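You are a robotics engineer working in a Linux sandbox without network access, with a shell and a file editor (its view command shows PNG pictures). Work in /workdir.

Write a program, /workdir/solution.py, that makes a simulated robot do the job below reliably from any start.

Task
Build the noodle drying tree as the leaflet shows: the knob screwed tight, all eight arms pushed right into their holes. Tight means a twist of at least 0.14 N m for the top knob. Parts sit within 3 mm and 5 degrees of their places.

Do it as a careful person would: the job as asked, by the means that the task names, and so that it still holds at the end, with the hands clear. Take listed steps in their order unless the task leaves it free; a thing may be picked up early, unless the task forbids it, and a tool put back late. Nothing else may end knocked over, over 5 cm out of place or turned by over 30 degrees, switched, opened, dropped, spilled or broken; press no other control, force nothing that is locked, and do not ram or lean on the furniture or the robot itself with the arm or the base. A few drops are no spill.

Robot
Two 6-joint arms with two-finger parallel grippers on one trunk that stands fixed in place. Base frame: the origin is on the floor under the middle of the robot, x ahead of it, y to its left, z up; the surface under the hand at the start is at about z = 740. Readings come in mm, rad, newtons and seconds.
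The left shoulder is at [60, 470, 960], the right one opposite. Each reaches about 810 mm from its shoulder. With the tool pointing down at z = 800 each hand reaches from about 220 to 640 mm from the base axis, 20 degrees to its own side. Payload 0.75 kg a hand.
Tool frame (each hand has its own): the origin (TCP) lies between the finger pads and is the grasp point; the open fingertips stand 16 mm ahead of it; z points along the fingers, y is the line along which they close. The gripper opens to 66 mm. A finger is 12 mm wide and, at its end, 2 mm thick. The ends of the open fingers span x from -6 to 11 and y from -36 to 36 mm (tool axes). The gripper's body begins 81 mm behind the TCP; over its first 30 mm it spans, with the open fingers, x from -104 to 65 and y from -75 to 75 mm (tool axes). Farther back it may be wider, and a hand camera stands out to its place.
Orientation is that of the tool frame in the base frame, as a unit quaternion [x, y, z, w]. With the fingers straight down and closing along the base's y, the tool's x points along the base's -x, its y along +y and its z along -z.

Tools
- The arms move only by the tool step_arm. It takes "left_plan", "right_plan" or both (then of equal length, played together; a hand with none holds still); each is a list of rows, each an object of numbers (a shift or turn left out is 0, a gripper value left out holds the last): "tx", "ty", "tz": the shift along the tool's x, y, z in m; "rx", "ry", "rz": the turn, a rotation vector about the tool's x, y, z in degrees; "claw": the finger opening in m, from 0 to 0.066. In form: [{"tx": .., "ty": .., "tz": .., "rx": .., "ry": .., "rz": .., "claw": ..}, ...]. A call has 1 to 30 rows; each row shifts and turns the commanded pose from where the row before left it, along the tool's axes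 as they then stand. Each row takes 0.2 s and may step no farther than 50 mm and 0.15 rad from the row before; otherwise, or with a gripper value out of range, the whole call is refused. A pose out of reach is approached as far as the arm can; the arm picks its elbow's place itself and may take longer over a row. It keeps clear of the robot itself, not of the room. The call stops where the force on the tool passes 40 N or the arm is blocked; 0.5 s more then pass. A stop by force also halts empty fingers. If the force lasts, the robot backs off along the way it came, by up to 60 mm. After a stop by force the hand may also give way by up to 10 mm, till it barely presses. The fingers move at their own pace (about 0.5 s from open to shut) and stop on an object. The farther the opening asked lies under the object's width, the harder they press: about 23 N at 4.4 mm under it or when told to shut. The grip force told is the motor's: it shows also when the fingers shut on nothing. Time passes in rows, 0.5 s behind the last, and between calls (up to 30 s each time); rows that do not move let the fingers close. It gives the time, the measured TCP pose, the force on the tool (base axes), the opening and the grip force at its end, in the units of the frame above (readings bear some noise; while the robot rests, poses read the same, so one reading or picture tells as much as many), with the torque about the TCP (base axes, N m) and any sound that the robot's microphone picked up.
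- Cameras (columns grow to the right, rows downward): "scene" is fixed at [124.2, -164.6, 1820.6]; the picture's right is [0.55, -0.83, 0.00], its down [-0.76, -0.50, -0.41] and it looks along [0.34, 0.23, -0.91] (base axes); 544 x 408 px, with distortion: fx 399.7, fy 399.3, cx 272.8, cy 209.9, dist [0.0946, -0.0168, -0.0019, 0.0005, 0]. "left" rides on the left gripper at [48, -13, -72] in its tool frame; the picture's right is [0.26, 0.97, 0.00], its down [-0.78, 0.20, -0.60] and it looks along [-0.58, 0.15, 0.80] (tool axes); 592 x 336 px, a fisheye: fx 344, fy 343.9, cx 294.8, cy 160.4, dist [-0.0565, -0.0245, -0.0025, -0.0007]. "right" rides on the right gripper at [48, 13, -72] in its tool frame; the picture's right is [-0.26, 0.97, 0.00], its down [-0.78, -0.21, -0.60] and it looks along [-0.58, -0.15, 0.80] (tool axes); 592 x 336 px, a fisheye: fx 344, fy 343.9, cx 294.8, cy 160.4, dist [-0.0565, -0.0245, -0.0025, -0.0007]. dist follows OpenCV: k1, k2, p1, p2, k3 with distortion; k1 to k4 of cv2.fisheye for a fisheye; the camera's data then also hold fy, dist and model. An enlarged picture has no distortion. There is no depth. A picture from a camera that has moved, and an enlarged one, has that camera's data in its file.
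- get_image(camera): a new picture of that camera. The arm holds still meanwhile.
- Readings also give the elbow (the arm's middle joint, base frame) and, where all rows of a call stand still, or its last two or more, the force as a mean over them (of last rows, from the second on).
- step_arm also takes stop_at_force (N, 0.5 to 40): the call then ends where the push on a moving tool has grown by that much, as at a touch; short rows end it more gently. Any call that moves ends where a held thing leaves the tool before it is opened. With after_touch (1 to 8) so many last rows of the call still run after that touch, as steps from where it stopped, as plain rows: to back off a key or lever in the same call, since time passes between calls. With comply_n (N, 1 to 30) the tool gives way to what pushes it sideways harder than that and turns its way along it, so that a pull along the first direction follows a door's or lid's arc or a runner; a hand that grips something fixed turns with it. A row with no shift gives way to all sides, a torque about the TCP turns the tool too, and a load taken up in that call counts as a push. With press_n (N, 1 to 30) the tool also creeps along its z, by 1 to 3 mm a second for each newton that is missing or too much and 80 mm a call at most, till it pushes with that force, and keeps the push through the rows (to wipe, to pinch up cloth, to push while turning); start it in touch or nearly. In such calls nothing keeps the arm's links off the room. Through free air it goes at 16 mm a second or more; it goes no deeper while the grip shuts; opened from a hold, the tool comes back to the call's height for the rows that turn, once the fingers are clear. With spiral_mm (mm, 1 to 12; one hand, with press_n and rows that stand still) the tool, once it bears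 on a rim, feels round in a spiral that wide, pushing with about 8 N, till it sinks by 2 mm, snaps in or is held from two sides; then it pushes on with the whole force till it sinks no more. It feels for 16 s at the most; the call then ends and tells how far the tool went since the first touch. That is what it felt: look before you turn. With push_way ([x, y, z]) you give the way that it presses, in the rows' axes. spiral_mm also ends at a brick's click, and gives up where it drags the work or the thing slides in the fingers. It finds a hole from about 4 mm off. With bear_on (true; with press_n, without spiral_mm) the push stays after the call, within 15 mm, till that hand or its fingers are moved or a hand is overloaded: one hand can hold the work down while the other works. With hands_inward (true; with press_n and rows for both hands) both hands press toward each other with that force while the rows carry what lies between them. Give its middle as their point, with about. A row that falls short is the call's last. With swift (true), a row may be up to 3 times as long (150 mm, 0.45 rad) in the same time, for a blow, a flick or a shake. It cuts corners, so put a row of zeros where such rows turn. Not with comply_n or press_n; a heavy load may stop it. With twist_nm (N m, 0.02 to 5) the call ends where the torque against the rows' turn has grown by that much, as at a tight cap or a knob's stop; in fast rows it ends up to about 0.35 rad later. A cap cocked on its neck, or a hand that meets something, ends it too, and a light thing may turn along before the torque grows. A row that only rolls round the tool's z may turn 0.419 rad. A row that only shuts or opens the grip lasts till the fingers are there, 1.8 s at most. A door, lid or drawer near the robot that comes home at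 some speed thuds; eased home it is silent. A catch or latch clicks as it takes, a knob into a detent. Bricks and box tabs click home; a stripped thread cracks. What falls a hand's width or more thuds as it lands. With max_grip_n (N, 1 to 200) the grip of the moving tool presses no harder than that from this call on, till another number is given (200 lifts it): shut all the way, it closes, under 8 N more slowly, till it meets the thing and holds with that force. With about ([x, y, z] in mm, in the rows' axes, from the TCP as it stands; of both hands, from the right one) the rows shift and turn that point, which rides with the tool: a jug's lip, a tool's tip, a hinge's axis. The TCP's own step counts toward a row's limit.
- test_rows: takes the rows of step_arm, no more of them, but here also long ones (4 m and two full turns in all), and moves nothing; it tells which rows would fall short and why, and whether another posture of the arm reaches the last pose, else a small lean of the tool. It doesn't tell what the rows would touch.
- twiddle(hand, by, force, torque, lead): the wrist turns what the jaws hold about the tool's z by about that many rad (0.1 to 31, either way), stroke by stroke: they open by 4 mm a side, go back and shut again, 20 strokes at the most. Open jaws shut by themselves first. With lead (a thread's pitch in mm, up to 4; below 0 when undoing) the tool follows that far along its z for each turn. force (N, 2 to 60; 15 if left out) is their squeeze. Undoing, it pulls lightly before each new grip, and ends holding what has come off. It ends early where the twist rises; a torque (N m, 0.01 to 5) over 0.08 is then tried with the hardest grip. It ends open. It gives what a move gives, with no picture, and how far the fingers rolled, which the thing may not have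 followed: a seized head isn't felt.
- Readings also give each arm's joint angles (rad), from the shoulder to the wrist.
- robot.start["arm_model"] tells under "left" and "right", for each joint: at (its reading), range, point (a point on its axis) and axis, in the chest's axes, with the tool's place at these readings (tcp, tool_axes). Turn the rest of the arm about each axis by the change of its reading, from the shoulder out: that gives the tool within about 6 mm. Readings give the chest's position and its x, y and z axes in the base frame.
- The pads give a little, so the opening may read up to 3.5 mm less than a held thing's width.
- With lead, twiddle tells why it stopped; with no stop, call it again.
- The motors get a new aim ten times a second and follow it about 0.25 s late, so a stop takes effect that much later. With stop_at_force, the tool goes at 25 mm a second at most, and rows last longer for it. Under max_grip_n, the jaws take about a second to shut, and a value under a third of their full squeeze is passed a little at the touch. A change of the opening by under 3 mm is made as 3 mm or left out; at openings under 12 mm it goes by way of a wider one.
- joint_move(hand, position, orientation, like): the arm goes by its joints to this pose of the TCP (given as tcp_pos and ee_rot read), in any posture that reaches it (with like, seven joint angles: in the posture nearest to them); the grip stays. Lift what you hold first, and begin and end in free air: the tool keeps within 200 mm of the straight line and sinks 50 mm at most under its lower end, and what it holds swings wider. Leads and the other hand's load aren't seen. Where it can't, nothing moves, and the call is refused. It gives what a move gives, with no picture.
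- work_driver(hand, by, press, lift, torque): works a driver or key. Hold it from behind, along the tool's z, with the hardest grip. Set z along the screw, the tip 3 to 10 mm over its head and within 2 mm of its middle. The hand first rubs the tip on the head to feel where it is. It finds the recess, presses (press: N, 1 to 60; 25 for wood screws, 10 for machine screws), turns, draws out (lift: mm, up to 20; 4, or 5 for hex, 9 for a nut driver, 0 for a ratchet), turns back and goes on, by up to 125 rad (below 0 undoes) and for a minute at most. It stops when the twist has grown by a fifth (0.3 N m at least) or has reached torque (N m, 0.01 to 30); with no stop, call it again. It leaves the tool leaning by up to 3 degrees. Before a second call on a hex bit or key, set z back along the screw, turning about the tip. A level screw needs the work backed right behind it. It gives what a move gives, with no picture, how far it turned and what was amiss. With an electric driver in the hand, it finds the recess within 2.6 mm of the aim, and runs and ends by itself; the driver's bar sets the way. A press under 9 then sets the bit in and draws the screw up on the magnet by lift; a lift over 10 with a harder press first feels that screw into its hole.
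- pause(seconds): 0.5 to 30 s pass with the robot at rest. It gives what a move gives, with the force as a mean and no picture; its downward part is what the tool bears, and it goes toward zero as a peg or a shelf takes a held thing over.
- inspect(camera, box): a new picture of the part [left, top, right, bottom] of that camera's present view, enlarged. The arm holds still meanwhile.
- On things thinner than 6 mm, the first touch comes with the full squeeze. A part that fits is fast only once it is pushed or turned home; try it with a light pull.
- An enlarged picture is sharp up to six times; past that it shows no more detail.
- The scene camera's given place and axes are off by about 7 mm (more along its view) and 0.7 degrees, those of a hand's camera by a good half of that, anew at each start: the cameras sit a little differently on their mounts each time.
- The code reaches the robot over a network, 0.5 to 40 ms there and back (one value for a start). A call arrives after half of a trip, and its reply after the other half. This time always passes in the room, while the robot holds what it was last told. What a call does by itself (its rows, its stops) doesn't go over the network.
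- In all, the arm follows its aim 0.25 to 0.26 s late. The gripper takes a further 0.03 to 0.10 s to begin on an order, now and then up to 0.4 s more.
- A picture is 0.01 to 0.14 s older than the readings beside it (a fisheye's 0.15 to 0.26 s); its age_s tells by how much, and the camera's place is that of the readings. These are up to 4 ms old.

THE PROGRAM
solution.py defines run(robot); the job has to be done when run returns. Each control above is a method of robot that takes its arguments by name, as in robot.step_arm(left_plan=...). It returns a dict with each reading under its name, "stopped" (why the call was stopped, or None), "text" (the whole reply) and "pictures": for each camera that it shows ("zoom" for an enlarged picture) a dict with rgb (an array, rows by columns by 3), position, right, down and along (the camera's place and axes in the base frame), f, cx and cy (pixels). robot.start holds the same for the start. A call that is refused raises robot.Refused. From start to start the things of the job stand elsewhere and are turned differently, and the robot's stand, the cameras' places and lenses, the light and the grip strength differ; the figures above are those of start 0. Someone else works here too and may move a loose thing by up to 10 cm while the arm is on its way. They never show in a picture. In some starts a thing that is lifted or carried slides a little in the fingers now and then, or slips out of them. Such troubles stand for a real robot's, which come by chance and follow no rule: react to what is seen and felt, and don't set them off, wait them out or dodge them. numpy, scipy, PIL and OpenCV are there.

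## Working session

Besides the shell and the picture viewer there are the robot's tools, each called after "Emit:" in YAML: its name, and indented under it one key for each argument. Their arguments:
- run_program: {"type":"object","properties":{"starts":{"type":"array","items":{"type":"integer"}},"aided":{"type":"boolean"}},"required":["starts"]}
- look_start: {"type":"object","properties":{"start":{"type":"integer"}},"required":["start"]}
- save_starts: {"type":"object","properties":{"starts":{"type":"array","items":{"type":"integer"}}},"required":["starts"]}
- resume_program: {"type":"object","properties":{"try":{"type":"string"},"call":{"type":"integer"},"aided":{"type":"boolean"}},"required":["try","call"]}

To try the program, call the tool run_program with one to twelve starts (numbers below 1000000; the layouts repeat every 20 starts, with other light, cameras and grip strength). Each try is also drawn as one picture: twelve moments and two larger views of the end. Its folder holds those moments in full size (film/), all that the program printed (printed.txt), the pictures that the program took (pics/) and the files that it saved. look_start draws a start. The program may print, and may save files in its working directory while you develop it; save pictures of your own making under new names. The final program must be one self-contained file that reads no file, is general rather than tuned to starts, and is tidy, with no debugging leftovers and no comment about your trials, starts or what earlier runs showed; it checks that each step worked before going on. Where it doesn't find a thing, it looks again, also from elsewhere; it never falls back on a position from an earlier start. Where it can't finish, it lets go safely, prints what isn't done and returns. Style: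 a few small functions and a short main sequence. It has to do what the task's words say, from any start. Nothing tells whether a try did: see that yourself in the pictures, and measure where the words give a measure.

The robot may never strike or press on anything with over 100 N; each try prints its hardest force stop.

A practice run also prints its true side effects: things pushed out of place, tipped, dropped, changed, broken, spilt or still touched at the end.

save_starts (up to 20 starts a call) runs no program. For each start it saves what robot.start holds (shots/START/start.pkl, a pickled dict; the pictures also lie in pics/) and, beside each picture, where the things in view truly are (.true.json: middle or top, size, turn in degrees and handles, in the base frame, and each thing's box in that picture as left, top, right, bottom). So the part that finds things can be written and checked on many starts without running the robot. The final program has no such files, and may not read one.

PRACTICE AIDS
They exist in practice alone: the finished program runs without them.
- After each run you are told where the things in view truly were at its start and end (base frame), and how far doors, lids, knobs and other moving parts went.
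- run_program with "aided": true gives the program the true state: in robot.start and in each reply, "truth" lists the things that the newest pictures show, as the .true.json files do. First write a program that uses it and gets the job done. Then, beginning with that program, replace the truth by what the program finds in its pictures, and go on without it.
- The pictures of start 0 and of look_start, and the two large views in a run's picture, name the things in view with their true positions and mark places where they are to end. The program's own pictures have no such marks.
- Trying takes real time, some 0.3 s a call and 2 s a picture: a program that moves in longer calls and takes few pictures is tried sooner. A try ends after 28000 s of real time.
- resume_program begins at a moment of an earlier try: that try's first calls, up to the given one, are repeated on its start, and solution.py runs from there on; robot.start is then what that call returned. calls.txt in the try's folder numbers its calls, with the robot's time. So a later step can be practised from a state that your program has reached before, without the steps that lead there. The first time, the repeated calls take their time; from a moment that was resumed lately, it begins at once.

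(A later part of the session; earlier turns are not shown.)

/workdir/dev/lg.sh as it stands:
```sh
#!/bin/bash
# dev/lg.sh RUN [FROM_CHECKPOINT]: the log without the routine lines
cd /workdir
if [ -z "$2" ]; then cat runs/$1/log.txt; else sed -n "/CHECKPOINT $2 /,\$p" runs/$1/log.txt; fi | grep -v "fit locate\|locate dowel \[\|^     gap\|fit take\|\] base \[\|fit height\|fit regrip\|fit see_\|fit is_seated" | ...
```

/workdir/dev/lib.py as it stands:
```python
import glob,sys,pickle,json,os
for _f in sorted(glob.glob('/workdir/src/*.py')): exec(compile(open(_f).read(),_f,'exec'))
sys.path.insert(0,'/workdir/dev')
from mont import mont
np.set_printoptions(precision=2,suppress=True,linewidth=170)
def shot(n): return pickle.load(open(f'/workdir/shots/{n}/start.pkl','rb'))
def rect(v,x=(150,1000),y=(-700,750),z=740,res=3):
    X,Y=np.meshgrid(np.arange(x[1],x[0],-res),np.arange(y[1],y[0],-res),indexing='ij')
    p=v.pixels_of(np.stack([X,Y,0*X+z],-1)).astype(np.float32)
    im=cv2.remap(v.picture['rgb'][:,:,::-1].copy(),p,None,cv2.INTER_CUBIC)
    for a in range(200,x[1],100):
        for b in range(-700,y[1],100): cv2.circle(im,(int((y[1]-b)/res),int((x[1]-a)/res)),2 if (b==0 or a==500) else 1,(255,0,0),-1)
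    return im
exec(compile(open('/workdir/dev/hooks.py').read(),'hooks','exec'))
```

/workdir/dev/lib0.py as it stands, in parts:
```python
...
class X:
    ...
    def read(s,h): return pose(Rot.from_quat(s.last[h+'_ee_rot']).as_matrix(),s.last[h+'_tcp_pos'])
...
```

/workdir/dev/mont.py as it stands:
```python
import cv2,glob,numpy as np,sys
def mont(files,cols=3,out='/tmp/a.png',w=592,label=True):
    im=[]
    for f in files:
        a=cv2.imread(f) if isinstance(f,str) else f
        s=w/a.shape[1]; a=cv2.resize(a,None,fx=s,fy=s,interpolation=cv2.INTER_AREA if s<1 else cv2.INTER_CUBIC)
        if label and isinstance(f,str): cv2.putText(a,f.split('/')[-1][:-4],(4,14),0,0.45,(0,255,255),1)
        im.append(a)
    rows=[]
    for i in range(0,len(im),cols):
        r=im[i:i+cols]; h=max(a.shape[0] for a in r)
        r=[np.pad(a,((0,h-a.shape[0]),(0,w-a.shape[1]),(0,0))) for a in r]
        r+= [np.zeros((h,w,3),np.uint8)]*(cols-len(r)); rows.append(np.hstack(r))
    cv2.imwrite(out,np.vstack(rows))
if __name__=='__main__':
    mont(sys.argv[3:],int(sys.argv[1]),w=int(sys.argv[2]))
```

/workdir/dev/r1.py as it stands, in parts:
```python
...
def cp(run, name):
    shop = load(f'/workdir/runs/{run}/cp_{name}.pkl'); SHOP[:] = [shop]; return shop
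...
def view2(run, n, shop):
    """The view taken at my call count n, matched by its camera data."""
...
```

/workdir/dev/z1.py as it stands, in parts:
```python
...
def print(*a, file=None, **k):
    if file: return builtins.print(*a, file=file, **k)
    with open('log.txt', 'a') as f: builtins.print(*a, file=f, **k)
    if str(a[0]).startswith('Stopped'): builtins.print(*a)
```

```bash
cd /workdir; W=200 dev/lg.sh 099_start133 | sed -n '/CHECKPOINT 13 /,$p' | head -150; grep -c "Trying again" runs/099_*/log.txt
```

```text
CHECKPOINT 13 at call 1045 t=1885 cpu=152
[1052 t1903 c152] take dowel right lean 60 h 7 open 25 at [ 427.74 -267.67  763.04]
       fit sight base 0.76 d [-1.1   0.7   0.49] [-0.    0.    0.13] | dowel 0.89 d [-0.38  0.71 -0.09] [-0.08 -0.1  -0.28]
       fit sight base 0.77 d [-1.11  0.7   0.52] [ 0.   -0.    0.13] | dowel 0.89 d [-0.45  0.73 -0.03] [-0.09 -0.11 -0.29]
       fit sight base 0.76 d [ 0.05 -0.01 -0.03] [ 0.    0.   -0.02] | dowel 0.90 d [-0.01  0.02 -0.  ] [-0.01 -0.01 -0.01]
[1086 t1962 c157]   height 17.6 off [2.08 1.59] tilt [-0.53  0.23]  
[1089 t1966 c158]   height 16.8 off [1.03 0.91] tilt [-1.31  0.35]  
[1092 t1969 c158]   height 10.3 off [-1.33 -0.69] tilt [-0.45 -0.21]  
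[1095 t1972 c158]   height 7.6 off [ 2.99 -0.39] tilt [-1.29  0.54]  
[1098 t1976 c159]   height -0.2 off [ 0.58 -0.32] tilt [-1.07  0.34]  
[1101 t1979 c159]   height -0.3 off [1.02 0.04] tilt [-1.52  0.56]  
[1117 t2007 c162] seated dowel True [ 3.25 -1.02  0.89]  ALL 
CHECKPOINT 14 at call 1117 t=2007 cpu=162
[1121 t2016 c163] take dowel right lean 55 h 28 open 25 at [ 422.21 -302.41  762.93]
[1139 t2049 c165] take dowel left lean 60 h 27 open 25 at [ 470.44    0.4  1029.58]
       fit sight base 0.61 d [ 0.79 -0.37 -0.3 ] [ 0.   -0.   -0.54] | dowel 0.92 d [-0.21  0.69 -0.92] [-0.97  0.85 -0.25]
       fit sight base 0.62 d [ 1.06 -0.32 -0.12] [-0.    0.   -0.79] | dowel 0.91 d [ 0.05  1.08 -0.5 ] [-0.91  0.76 -0.19]
       fit sight base 0.62 d [0.25 0.04 0.07] [-0.    0.    0.06] | dowel 0.91 d [-0.05  0.    0.32] [ 0.1  -0.09  0.1 ]
[1180 t2128 c170]   height 16.5 off [ 1.21 -2.15] tilt [-0.58 -0.21]  
[1183 t2131 c170]   height 16.2 off [ 0.57 -0.95] tilt [-1.05 -0.57]  
[1186 t2134 c170]   height 15.5 off [ 0.69 -0.74] tilt [-1.58 -1.04]  
[1198 t2153 c171]   height 17.0 off [ 0.47 -1.16] tilt [-0.22  0.31]  
[1201 t2156 c171]   height 13.5 off [0.18 0.6 ] tilt [-0.33  0.33]  
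[1204 t2160 c171]   height 6.5 off [-0.3   0.26] tilt [-0.35  0.34]  
[1207 t2163 c172]   height 0.6 off [-0.35  0.38] tilt [-0.45  0.27]  
[1210 t2166 c172]   height -0.9 off [0.64 0.95] tilt [-0.92  0.16]  
[1225 t2194 c175] seated dowel True [3.54 0.06 0.44]  ALL 
CHECKPOINT 15 at call 1225 t=2194 cpu=175
[1231 t2209 c176] take dowel right lean 60 h 20 open 25 at [ 416.25 -336.52  762.92]
       fit sight base 0.79 d [-0.18 -0.43 -0.61] [ 0.   -0.    0.13] | dowel 0.83 d [ 0.67  0.09 -0.89] [-0.14  0.14 -0.28]
       fit sight base 0.79 d [-0.16 -0.41 -0.64] [-0.   -0.    0.13] | dowel 0.83 d [ 0.72  0.14 -0.91] [-0.08  0.23 -0.28]
       fit sight base 0.80 d [-0.01 -0.03 -0.03] [0.   0.   0.03] | dowel 0.83 d [0.11 0.16 0.07] [-0.03  0.05 -0.02]
[1265 t2268 c180]   press left lean 35 aside -15 strain 0.34
     pressed: before [0.27 0.08 3.42] after [ 1.44 -2.34  0.45] F [ 7.7 -8.8 11.4]
       fit steadying base 0.00 d [0. 0. 0.] [-0.  0. -0.] | knob 0.33 d [ 0. -0.  0.] [-0.  0.  0.]
[1282 t2297 c181]   height 15.2 off [ 0.45 -1.06] tilt [-0.05 -0.11]  
[1285 t2300 c181]   height 12.3 off [-0.09 -0.86] tilt [ 0.06 -0.24]  
[1288 t2303 c181]   height 4.9 off [-0.03 -0.02] tilt [ 0.04 -0.33]  
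[1291 t2307 c182]   height 0.2 off [ 0.71 -0.09] tilt [ 0.43 -0.11]  
     turn to stop
Trying again: the dowel or the tree is not seen where it should be.
     at counted>mount>is_seated>see_in_hub>measure>measure
[1322 t2372 c188] take dowel right lean 60 h 27 open 25 at [ 410.57 -370.12  762.56]
       fit sight base 0.73 d [-0.18 -0.71  0.78] [0.   0.   0.03] | dowel 0.89 d [1.07 0.54 0.05] [-0.27  0.2  -0.15]
       fit sight base 0.72 d [-0.15 -0.73  0.82] [0.   0.   0.03] | dowel 0.88 d [1.12 0.5  0.06] [-0.25  0.22 -0.14]
       fit sight base 0.72 d [ 0.1  -0.09  0.07] [ 0.   -0.   -0.01] | dowel 0.88 d [ 0.05 -0.09  0.03] [-0.03  0.02 -0.06]
[1355 t2430 c193]   press left lean 35 aside -0 strain 0.32
     pressed: before [-0.36 -0.19  3.05] after [ 1.24 -2.17 -0.93] F [ 7.9 -9.8 10.7]
       fit steadying base 0.00 d [-0. -0.  0.] [0. 0. 0.] | knob 0.41 d [-0.  0.  0.] [ 0.  0. -0.]
[1374 t2462 c194]   height 18.1 off [-0.15 -3.24] tilt [0.35 0.06]  
[1377 t2467 c194]   height 13.9 off [0.14 0.62] tilt [ 0.04 -0.21]  
[1380 t2470 c194]   height 6.8 off [-0.58 -0.1 ] tilt [ 0.08 -0.33]  
[1383 t2474 c195]   height 0.0 off [ 0.31 -0.99] tilt [ 0.32 -0.39]  
[1386 t2477 c195]   height 0.3 off [ 2.06 -1.5 ] tilt [ 0.61 -0.22]  
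     turn to stop
[1406 t2518 c199] seated dowel True [3.8  1.67 0.36]  ALL 
CHECKPOINT 16 at call 1406 t=2518 cpu=199
[1406 t2518 c199] sweep [310.92 -18.89 740.  ]
Trying again: no hand can take the dowel.
     at counted>mount>fetch>pick>choose_hand
Trying again: no hand can take the dowel.
     at counted>mount>fetch>pick>choose_hand
Trying again: no hand can take the dowel.
     at counted>mount>fetch>pick>choose_hand
Trying again: no hand can take the dowel.
     at counted>mount>fetch>pick>choose_hand
Trying again: no hand can take the dowel.
     at counted>mount>fetch>pick>choose_hand
Trying again: no hand can take the dowel.
     at counted>mount>fetch>pick>choose_hand
Trying again: no hand can take the dowel.
     at counted>mount>fetch>pick>choose_hand
Trying again: no hand can take the dowel.
     at counted>mount>fetch>pick>choose_hand
Trying again: no hand can take the dowel.
     at counted>mount>fetch>pick>choose_hand
Trying again: no hand can take the dowel.
     at counted>mount>fetch>pick>choose_hand
Trying again: no hand can take the dowel.
     at counted>mount>fetch>pick>choose_hand
Trying again: no hand can take the dowel.
     at counted>mount>fetch>pick>choose_hand
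Trying again: no hand can take the dowel.
     at counted>mount>fetch>pick>choose_hand
Trying again: no hand can take the dowel.
     at counted>mount>fetch>pick>choose_hand
Trying again: no hand can take the dowel.
     at counted>mount>fetch>pick>choose_hand
Trying again: no hand can take the dowel.
     at counted>mount>fetch>pick>choose_hand
Stopped: it did not work out in many tries. Not done: arm, last check of the arms.
runs/099_start120/log.txt:15
runs/099_start122/log.txt:0
runs/099_start124/log.txt:1
runs/099_start125/log.txt:1
runs/099_start126/log.txt:1
runs/099_start127/log.txt:1
runs/099_start128/log.txt:2
runs/099_start130/log.txt:1
runs/099_start133/log.txt:18
runs/099_start134/log.txt:1
runs/099_start136/log.txt:0
runs/099_start138/log.txt:0
```

```bash
cd /workdir; ls runs/099_start120/dbg | head -50 | tr '\n' ' '; python3 dev/mont.py 2 700 runs/099_start120/dbg/017?_0_take.jpg runs/099_start120/dbg/019[3-9]_0_take.jpg runs/099_start120/dbg/0192_0_locate_base.jpg; sed -n '/^1[6-9][0-9] /p' runs/099_start120/moves.txt | cut -c1-170
```

```text
0109_0_locate.jpg 0114_0_take.jpg 0143_0_sight.jpg 0143_1_sight.jpg 0143_2_sight.jpg 0165_0_see_on_post.jpg 0169_0_locate_base.jpg 0176_0_take.jpg 0192_0_locate_base.jpg 0199_0_take.jpg 0208_0_locate_base.jpg 0212_0_locate_base.jpg 0219_0_take.jpg 0228_0_locate_base.jpg 0232_0_locate_base.jpg 0239_0_take.jpg 0248_0_locate_base.jpg 0252_0_locate_base.jpg 0259_0_take.jpg 0268_0_locate_base.jpg 0272_0_locate_base.jpg 0279_0_take.jpg 0288_0_locate_base.jpg 0292_0_locate_base.jpg 0299_0_take.jpg 0308_0_locate_base.jpg 0312_0_locate_base.jpg 0319_0_take.jpg 0328_0_locate_base.jpg 0332_0_locate_base.jpg 0339_0_take.jpg 0348_0_locate_base.jpg 0352_0_locate_base.jpg 0359_0_take.jpg 0368_0_locate_base.jpg 0372_0_locate_base.jpg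 0379_0_take.jpg 0388_0_locate_base.jpg 0392_0_locate_base.jpg 0399_0_take.jpg 0408_0_locate_base.jpg 0412_0_locate_base.jpg 0419_0_take.jpg 0428_0_locate_base.jpg 0432_0_locate_base.jpg 0439_0_take.jpg 0448_0_locate_base.jpg 0452_0_locate_base.jpg 0459_0_take.jpg 0468_0_locate_base.jpg 160 l see_on_post>watch>travel len 138.9 miss [ 0.1 -0.9 -1. ] 0.2 dq [-0.02  0.22 -0.05 -1.89 -0.02  1.92] F [  9.2 -11.2  -5.6] gap 25.9
162 l see_on_post>watch>travel len 153.0 miss [ 0.3 -0.  -3.2] 0.5 dq [ 0.12  0.36  0.08 -0.37 -0.1   0.46] F [ 7.6 -6.7 -1.2] gap 25.9
163 l set_gap 66 -> 65.8 moved [-0.2  0.9 -0.2] F [ 6.  -3.6 -2.7]
167 l locate_base>watch>travel len 132.3 miss [ 0.1 -0.1 -1.3] 0.3 dq [ 0.11  0.12  0.   -0.28 -0.07  0.18] F [-16.5  11.2  -5.1] gap 65.8
170 l set_gap 30 -> 29.7 moved [ 0.1 -0.3  0.1] F [-3.4  2.2  1.1]
172 l take>come_up>travel len 176.1 miss [ 0.3  0.3 -4.5] 0.5 dq [-0.15  0.52 -0.23  0.73  0.38 -0.95] F [ 3.7 -0.9  1.3] gap 29.7
174 l take>come_up>travel len 99.7 miss [-0.2  0.1 -1.3] 0.3 dq [ 0.01  0.1  -0.08  0.35  0.12 -0.09] F [-9.7  9.3  6. ] gap 29.7
177 l take>close_on>glide len 29.0 miss [ 0.1  0.1 -0.4] 0.3 dq [-0.03  0.08  0.05 -0.43 -0.1   0.68] F [-9.2  6.5  5.6] gap 29.7
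178 l take>close_on>glide len 22.8 miss [-0.4  1.2 -2. ] 0.3 dq [-0.09  0.04  0.22 -0.12  0.14  0.18] F [-8.5  8.9  4.8] gap 29.7
179 l take>close_on>settle len 3.5 miss [ 0.4 -0.4  0.4] 0.3 dq [ 0.03  0.01 -0.3   0.85  0.14 -0.75] F [-8.   6.4 -0.4] gap 29.7
180 l set_gap 0 -> 12.9 moved [ 0.4 -0.1  0.5] F [-2.8  1.3 -0.1]
181 l move_tree>drag>glide len 153.0 miss [7.9 3.5 1.8] 1.3 dq [-0.86  0.12 -0.77  0.77  0.01 -0.61] F [ 14.9  -9.4 -12.7] gap 12.9
182 l move_tree>drag>glide len 17.4 miss [10.7  6.9  2.2] 1.7 dq [-1.31 -0.01 -0.62  0.84 -0.05 -0.87] F [14.4 -6.9 -9.8] gap 12.9
184 l set_gap 26 -> 25.9 moved [ 0.1 -0.2  0.2] F [-0.9  1.2 -1.1]
185 l drag>let_go>glide len 45.0 miss [ 2.2 -1.6  4.3] 0.7 dq [-0.14 -0.3  -0.41  0.16 -0.06 -0.14] F [  4.5 -10.   -9. ] gap 25.9
187 l locate_base>watch>travel len 177.1 miss [-0.9  0.2  0.8] 0.4 dq [ 0.1  -0.18  0.19 -0.9  -0.15  1.33] F [-3.2 -0.8 -3.8] gap 25.9
189 l locate_base>watch>travel len 189.5 miss [-0.1  0.4  1. ] 0.1 dq [-0.02 -0.21  0.07 -0.02 -0.   -0.05] F [-1.9  0.7 -6.7] gap 25.9
190 l set_gap 66 -> 66.1 moved [0.4 0.1 0.5] F [-0.6 -0.6 -5.2]
193 l set_gap 30 -> 30.1 moved [ 0.8 -0.2  1.2] F [-1.2  0.  -5.9]
195 l take>come_up>travel len 222.1 miss [ 0.4 -1.   0.9] 0.4 dq [ 0.03  0.02 -0.05  0.92 -0.3  -0.68] F [ 3.4 -0.8  4.1] gap 30.1
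197 l take>come_up>travel len 136.5 miss [ 0.1 -1.2  0.6] 0.4 dq [ 0.07  0.01 -0.26  0.26  0.07  0.08] F [ 2.6 -1.3  4.2] gap 30.1
```

View /tmp/a.png

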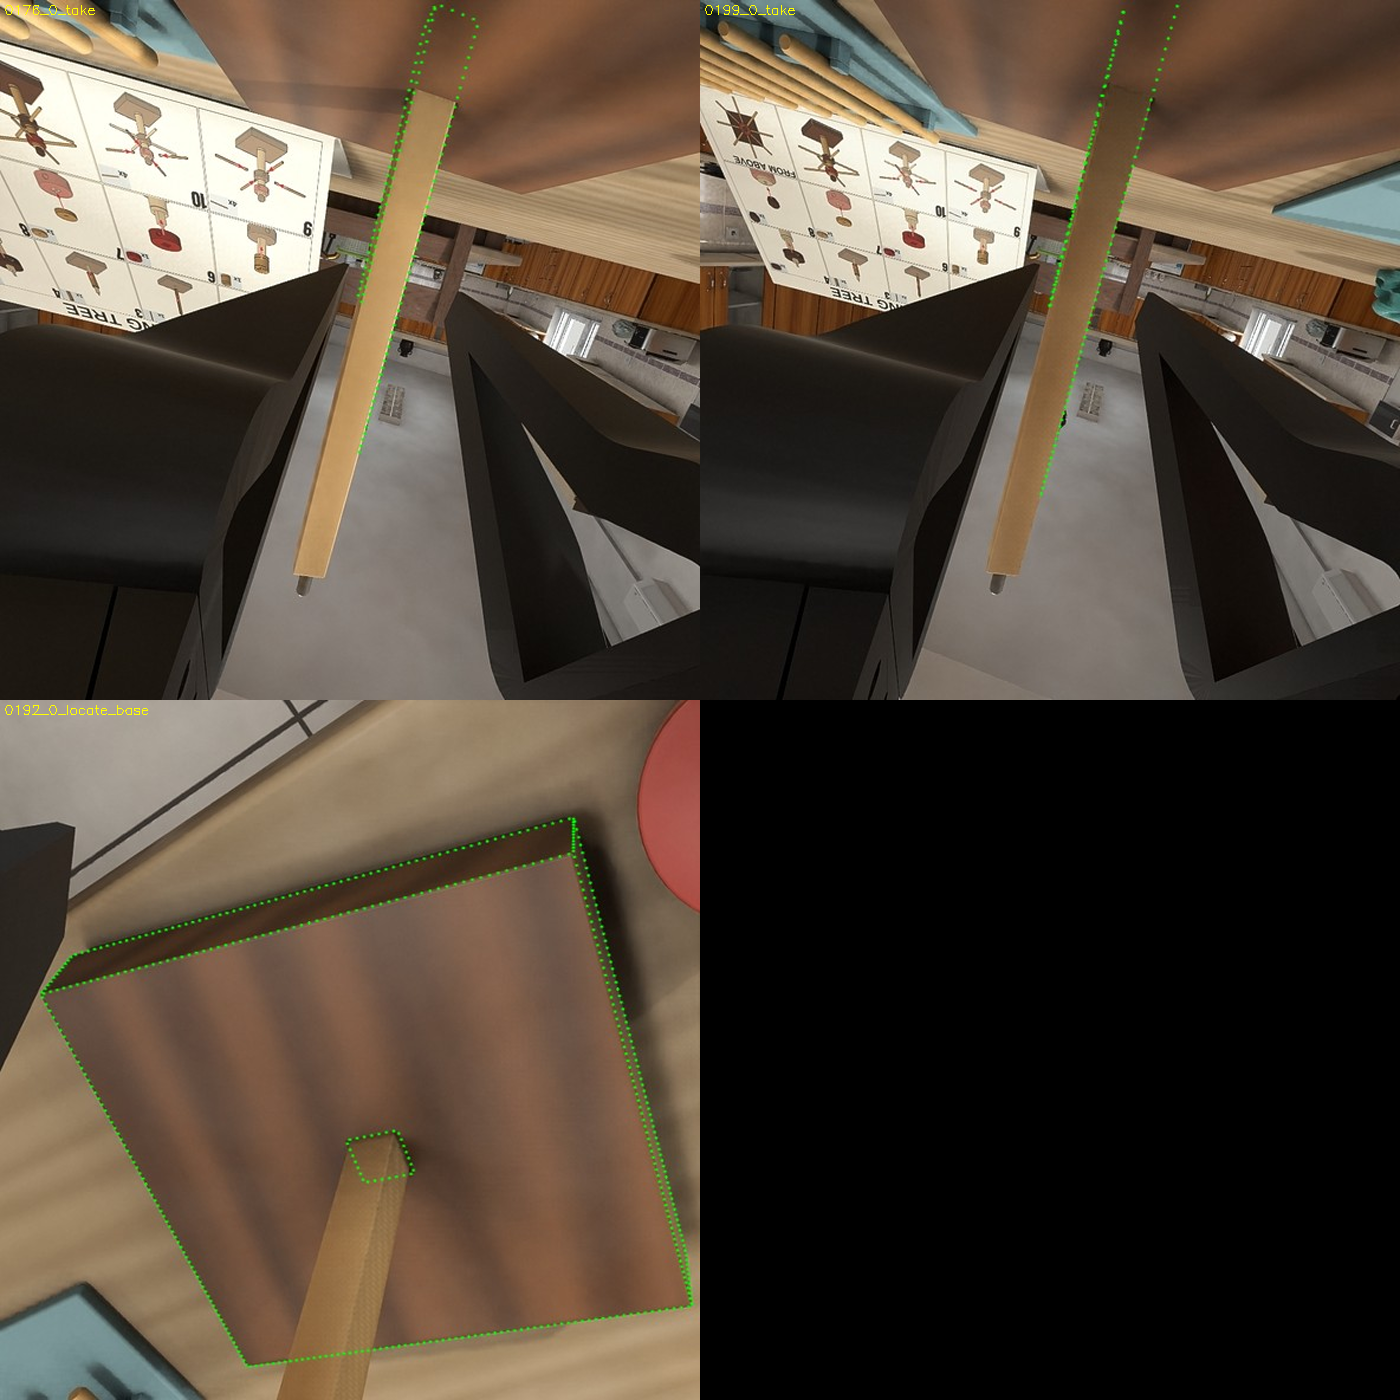

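```bash
cd /workdir; R=runs/099_start133; awk '$1>=1262 && $1<=1322' $R/moves.txt | cut -c1-175; ls $R/dbg | awk -F_ '$1>1220 && $1<1410' | tr '\n' ' '; ls $R/views | awk -F. '$1>1260 && $1<1330' | tr '\n' ' '; sed -n '1288,1312p' $R/calls.txt
```

```text
1266 l set_gap 0 -> 0.0 moved [ 0.4 -0.1 -0.1] F [-1.9  0.9  0.1]
1268 l __enter__>steadying>travel len 73.5 miss [ 0.9 -0.3 -2.7] 0.3 dq [-0.11  0.38 -0.1   0.16  0.06 -0.29] F [ 4.  -4.2  6.3] gap 0.0
1269 l __enter__>steadying>settle len 2.4 miss [ 0.2 -0.5 -0. ] 0.2 dq [ 0.05  0.02  0.03 -0.07 -0.21  0.2 ] F [ 7.  -8.2  4.1] gap 0.0
1270 l __enter__>steadying>glide len 14.0 miss [ 0.1 -0.2  1.2] 0.3 dq [-0.01  0.13 -0.53 -0.13  0.67  0.17] F [ 2.  -1.7  5.7] gap 0.0
1271 l __enter__>steadying>settle len 5.2 miss [ 0.4 -0.2  2.2] 0.1 dq [-0.02 -0.03 -0.37 -0.11  0.34  0.03] F [ 4.9 -6.6  3.9] gap 0.0
1272 l __enter__>steadying>settle len 2.3 miss [0.3 0.  1.4] 0.2 dq [ 0.05 -0.01 -0.31 -0.4   0.33  0.41] F [ 5.5 -5.2  5.4] gap 0.0
1276 r enter>close_in>settle len 2.2 miss [-0.2 -0.5  0. ] 0.4 dq [-0.13 -0.   -0.04  0.45  0.29 -0.73] F [ 0.   0.4 -1.9] gap 7.7
1277 r enter>close_in>settle len 0.5 miss [ 0.6 -0.3 -0. ] 0.1 dq [ 0.12 -0.01  0.03 -0.11 -0.08  0.3 ] F [-0.6 -3.3 -0.7] gap 7.7
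1278 r insert>enter>glide len 13.5 miss [0.9 0.6 1.3] 0.2 dq [ 0.04 -0.01 -0.18  0.11  0.   -0.11] F [-4.7 -7.6 -0.3] gap 7.7
1279 r enter>close_in>settle len 1.0 miss [-0.3 -0.2 -0.1] 0.3 dq [ 0.07  0.02 -0.09 -0.4   0.22  0.42] F [-0.2  1.5 -2.4] gap 7.7
1280 r enter>close_in>settle len 9.5 miss [-0.4 -0.8  0.4] 0.1 dq [ 0.06 -0.19  0.19 -0.21 -0.05  0.15] F [ -5.5 -10.7  -1.1] gap 7.7
1283 r insert>push_in>glide len 3.7 miss [-1.   0.  -0.1] 0.3 dq [-0.25 -0.1   0.19  0.57 -0.13 -0.85] F [ -5.6 -11.2  -2.2] gap 7.7
1286 r insert>push_in>glide len 7.1 miss [-0.3  0.2 -0.2] 0.3 dq [ 0.01  0.    0.05 -0.19 -0.09 -0.09] F [-5.9 -9.  -1.8] gap 7.7
1289 r insert>push_in>glide len 7.0 miss [-0.4 -0.6 -0.1] 0.3 dq [ 0.08 -0.13  0.19 -0.33 -0.07  0.06] F [ -7.7 -12.5  -1.2] gap 7.7
1292 r insert>turn_to_stop>glide len 5.0 miss [-3.   1.1 -0.8] 0.5 dq [-0.35 -0.04  0.21 -0.04 -0.19  0.19] F [ 5.6 13.7 -0.3] gap 7.7
1294 r set_gap 36 -> 35.6 moved [-0.4 -0.1 -0. ] F [-3.2 -3.7 -3. ]
1295 r insert>let_go>glide len 45.0 miss [ 0.1  0.2 -1.4] 0.2 dq [ 0.04  0.06  0.24 -0.1  -0.42 -0.05] F [ 6.5 10.3 -1.7] gap 35.6
1297 l __exit__>steadying>glide len 25.0 miss [-0.6 -0.3 -4.5] 0.5 dq [-0.01  0.35  0.23  0.33 -0.05 -0.37] F [-0.1 -0.5 -8.4] gap 0.0
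1300 l is_seated>park>travel len 597.2 miss [ 0.8  0.7 -0.4] 0.2 dq [-0.02  0.38 -0.21  0.01  0.06 -0.05] F [3.1 0.7 1.5] gap 0.0
1302 r see_in_hub>watch>travel len 143.7 miss [ 0.3 -0.7 -0.1] 0.3 dq [ 0.05 -0.27  0.41  0.18 -0.25 -0.  ] F [-14.3 -14.7 -12. ] gap 35.6
1303 r set_gap 66 -> 65.7 moved [ 0.5 -0.4  0.1] F [-13.7 -12.9 -11.1]
1307 r see_in_hub>watch>travel len 145.8 miss [ 1.3 -1.9 -3. ] 0.5 dq [0.27 0.3  0.16 0.26 0.09 0.2 ] F [9.4 7.8 3.4] gap 65.7
1311 r recover>park>travel len 424.3 miss [ 0.9 -0.6 -1. ] 0.2 dq [-0.07  0.4  -0.13  0.04 -0.03 -0.12] F [ 3.4 -2.3 -1.7] gap 65.7
1313 l locate_base>watch>travel len 476.4 miss [-1.2  0.4  0.7] 0.3 dq [ 0.09 -0.42  0.4   0.03 -0.29 -0.02] F [-3.   3.3 -1.5] gap 0.0
1314 l set_gap 66 -> 66.1 moved [-0.2 -0.2  0.1] F [-1.9  1.9 -2. ]
1318 l locate>park>travel len 475.5 miss [ 2.7  0.4 -0.6] 0.4 dq [ 0.4   0.72 -0.43 -0.11  0.06  0.24] F [5.2 4.1 1.8] gap 66.1
1320 r locate>watch>travel len 273.6 miss [ 2.1 -0.1  2.1] 0.7 dq [ 0.08 -0.34 -0.14  0.01 -0.23  0.16] F [-6.9 -3.5  1.3] gap 65.7
1225_0_see_in_hub.jpg 1225_1_see_in_hub.jpg 1231_0_locate.jpg 1237_0_take.jpg 1265_0_sight.jpg 1265_1_sight.jpg 1265_2_sight.jpg 1275_0_steadying.jpg 1309_0_see_in_hub.jpg 1309_1_see_in_hub.jpg 1316_0_locate_base.jpg 1322_0_locate.jpg 1327_0_take.jpg 1355_0_sight.jpg 1355_1_sight.jpg 1355_2_sight.jpg 1365_0_steadying.jpg 1406_0_see_in_hub.jpg 1406_1_see_in_hub.jpg 1263.pkl 1265.pkl 1275.pkl 1282.pkl 1285.pkl 1288.pkl 1291.pkl 1305.pkl 1309.pkl 1316.pkl 1322.pkl 1327.pkl 1288 2303.3 s get_image
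1289 2305.6 s step_arm
1290 2306.7 s pause
1291 2306.7 s get_image
1292 2308.8 s step_arm
1293 2309.6 s step_arm
1294 2310.7 s step_arm
1295 2313.1 s step_arm
1296 2313.8 s joint_move
1297 2316.8 s step_arm
1298 2317.6 s joint_move
1299 2324.2 s step_arm
1300 2325.3 s step_arm
1301 2326.2 s joint_move
1302 2329.7 s step_arm
1303 2330.9 s step_arm
1304 2331.9 s pause
1305 2331.9 s inspect
1306 2332.9 s joint_move
1307 2336.7 s step_arm
1308 2337.7 s pause
1309 2337.7 s inspect
1310 2341.3 s joint_move
1311 2347.4 s step_arm
1312 2348.4 s joint_move
```

```bash
cd /workdir; cat > /tmp/x.py <<'EOF'
exec(open('/workdir/dev/r1.py').read())
run='099_start133'; shop=cp(run,'15')
ns=sorted(int(f[:4]) for f in os.listdir(f'runs/{run}/views') if 1262<int(f[:4])<1320)
fs=[]
for n in ns:
    v=view2(run,n,shop); cv2.imwrite(f'/tmp/v{n}.png', v.picture['rgb'][:,:,::-1]); fs.append(f'/tmp/v{n}.png')
print(' '.join(fs))
os.system('python3 dev/mont.py 3 520 '+' '.join(fs))
EOF
python3 /tmp/x.py
```

```text
/tmp/v1263.png /tmp/v1265.png /tmp/v1275.png /tmp/v1282.png /tmp/v1285.png /tmp/v1288.png /tmp/v1291.png /tmp/v1305.png /tmp/v1309.png /tmp/v1316.png
```

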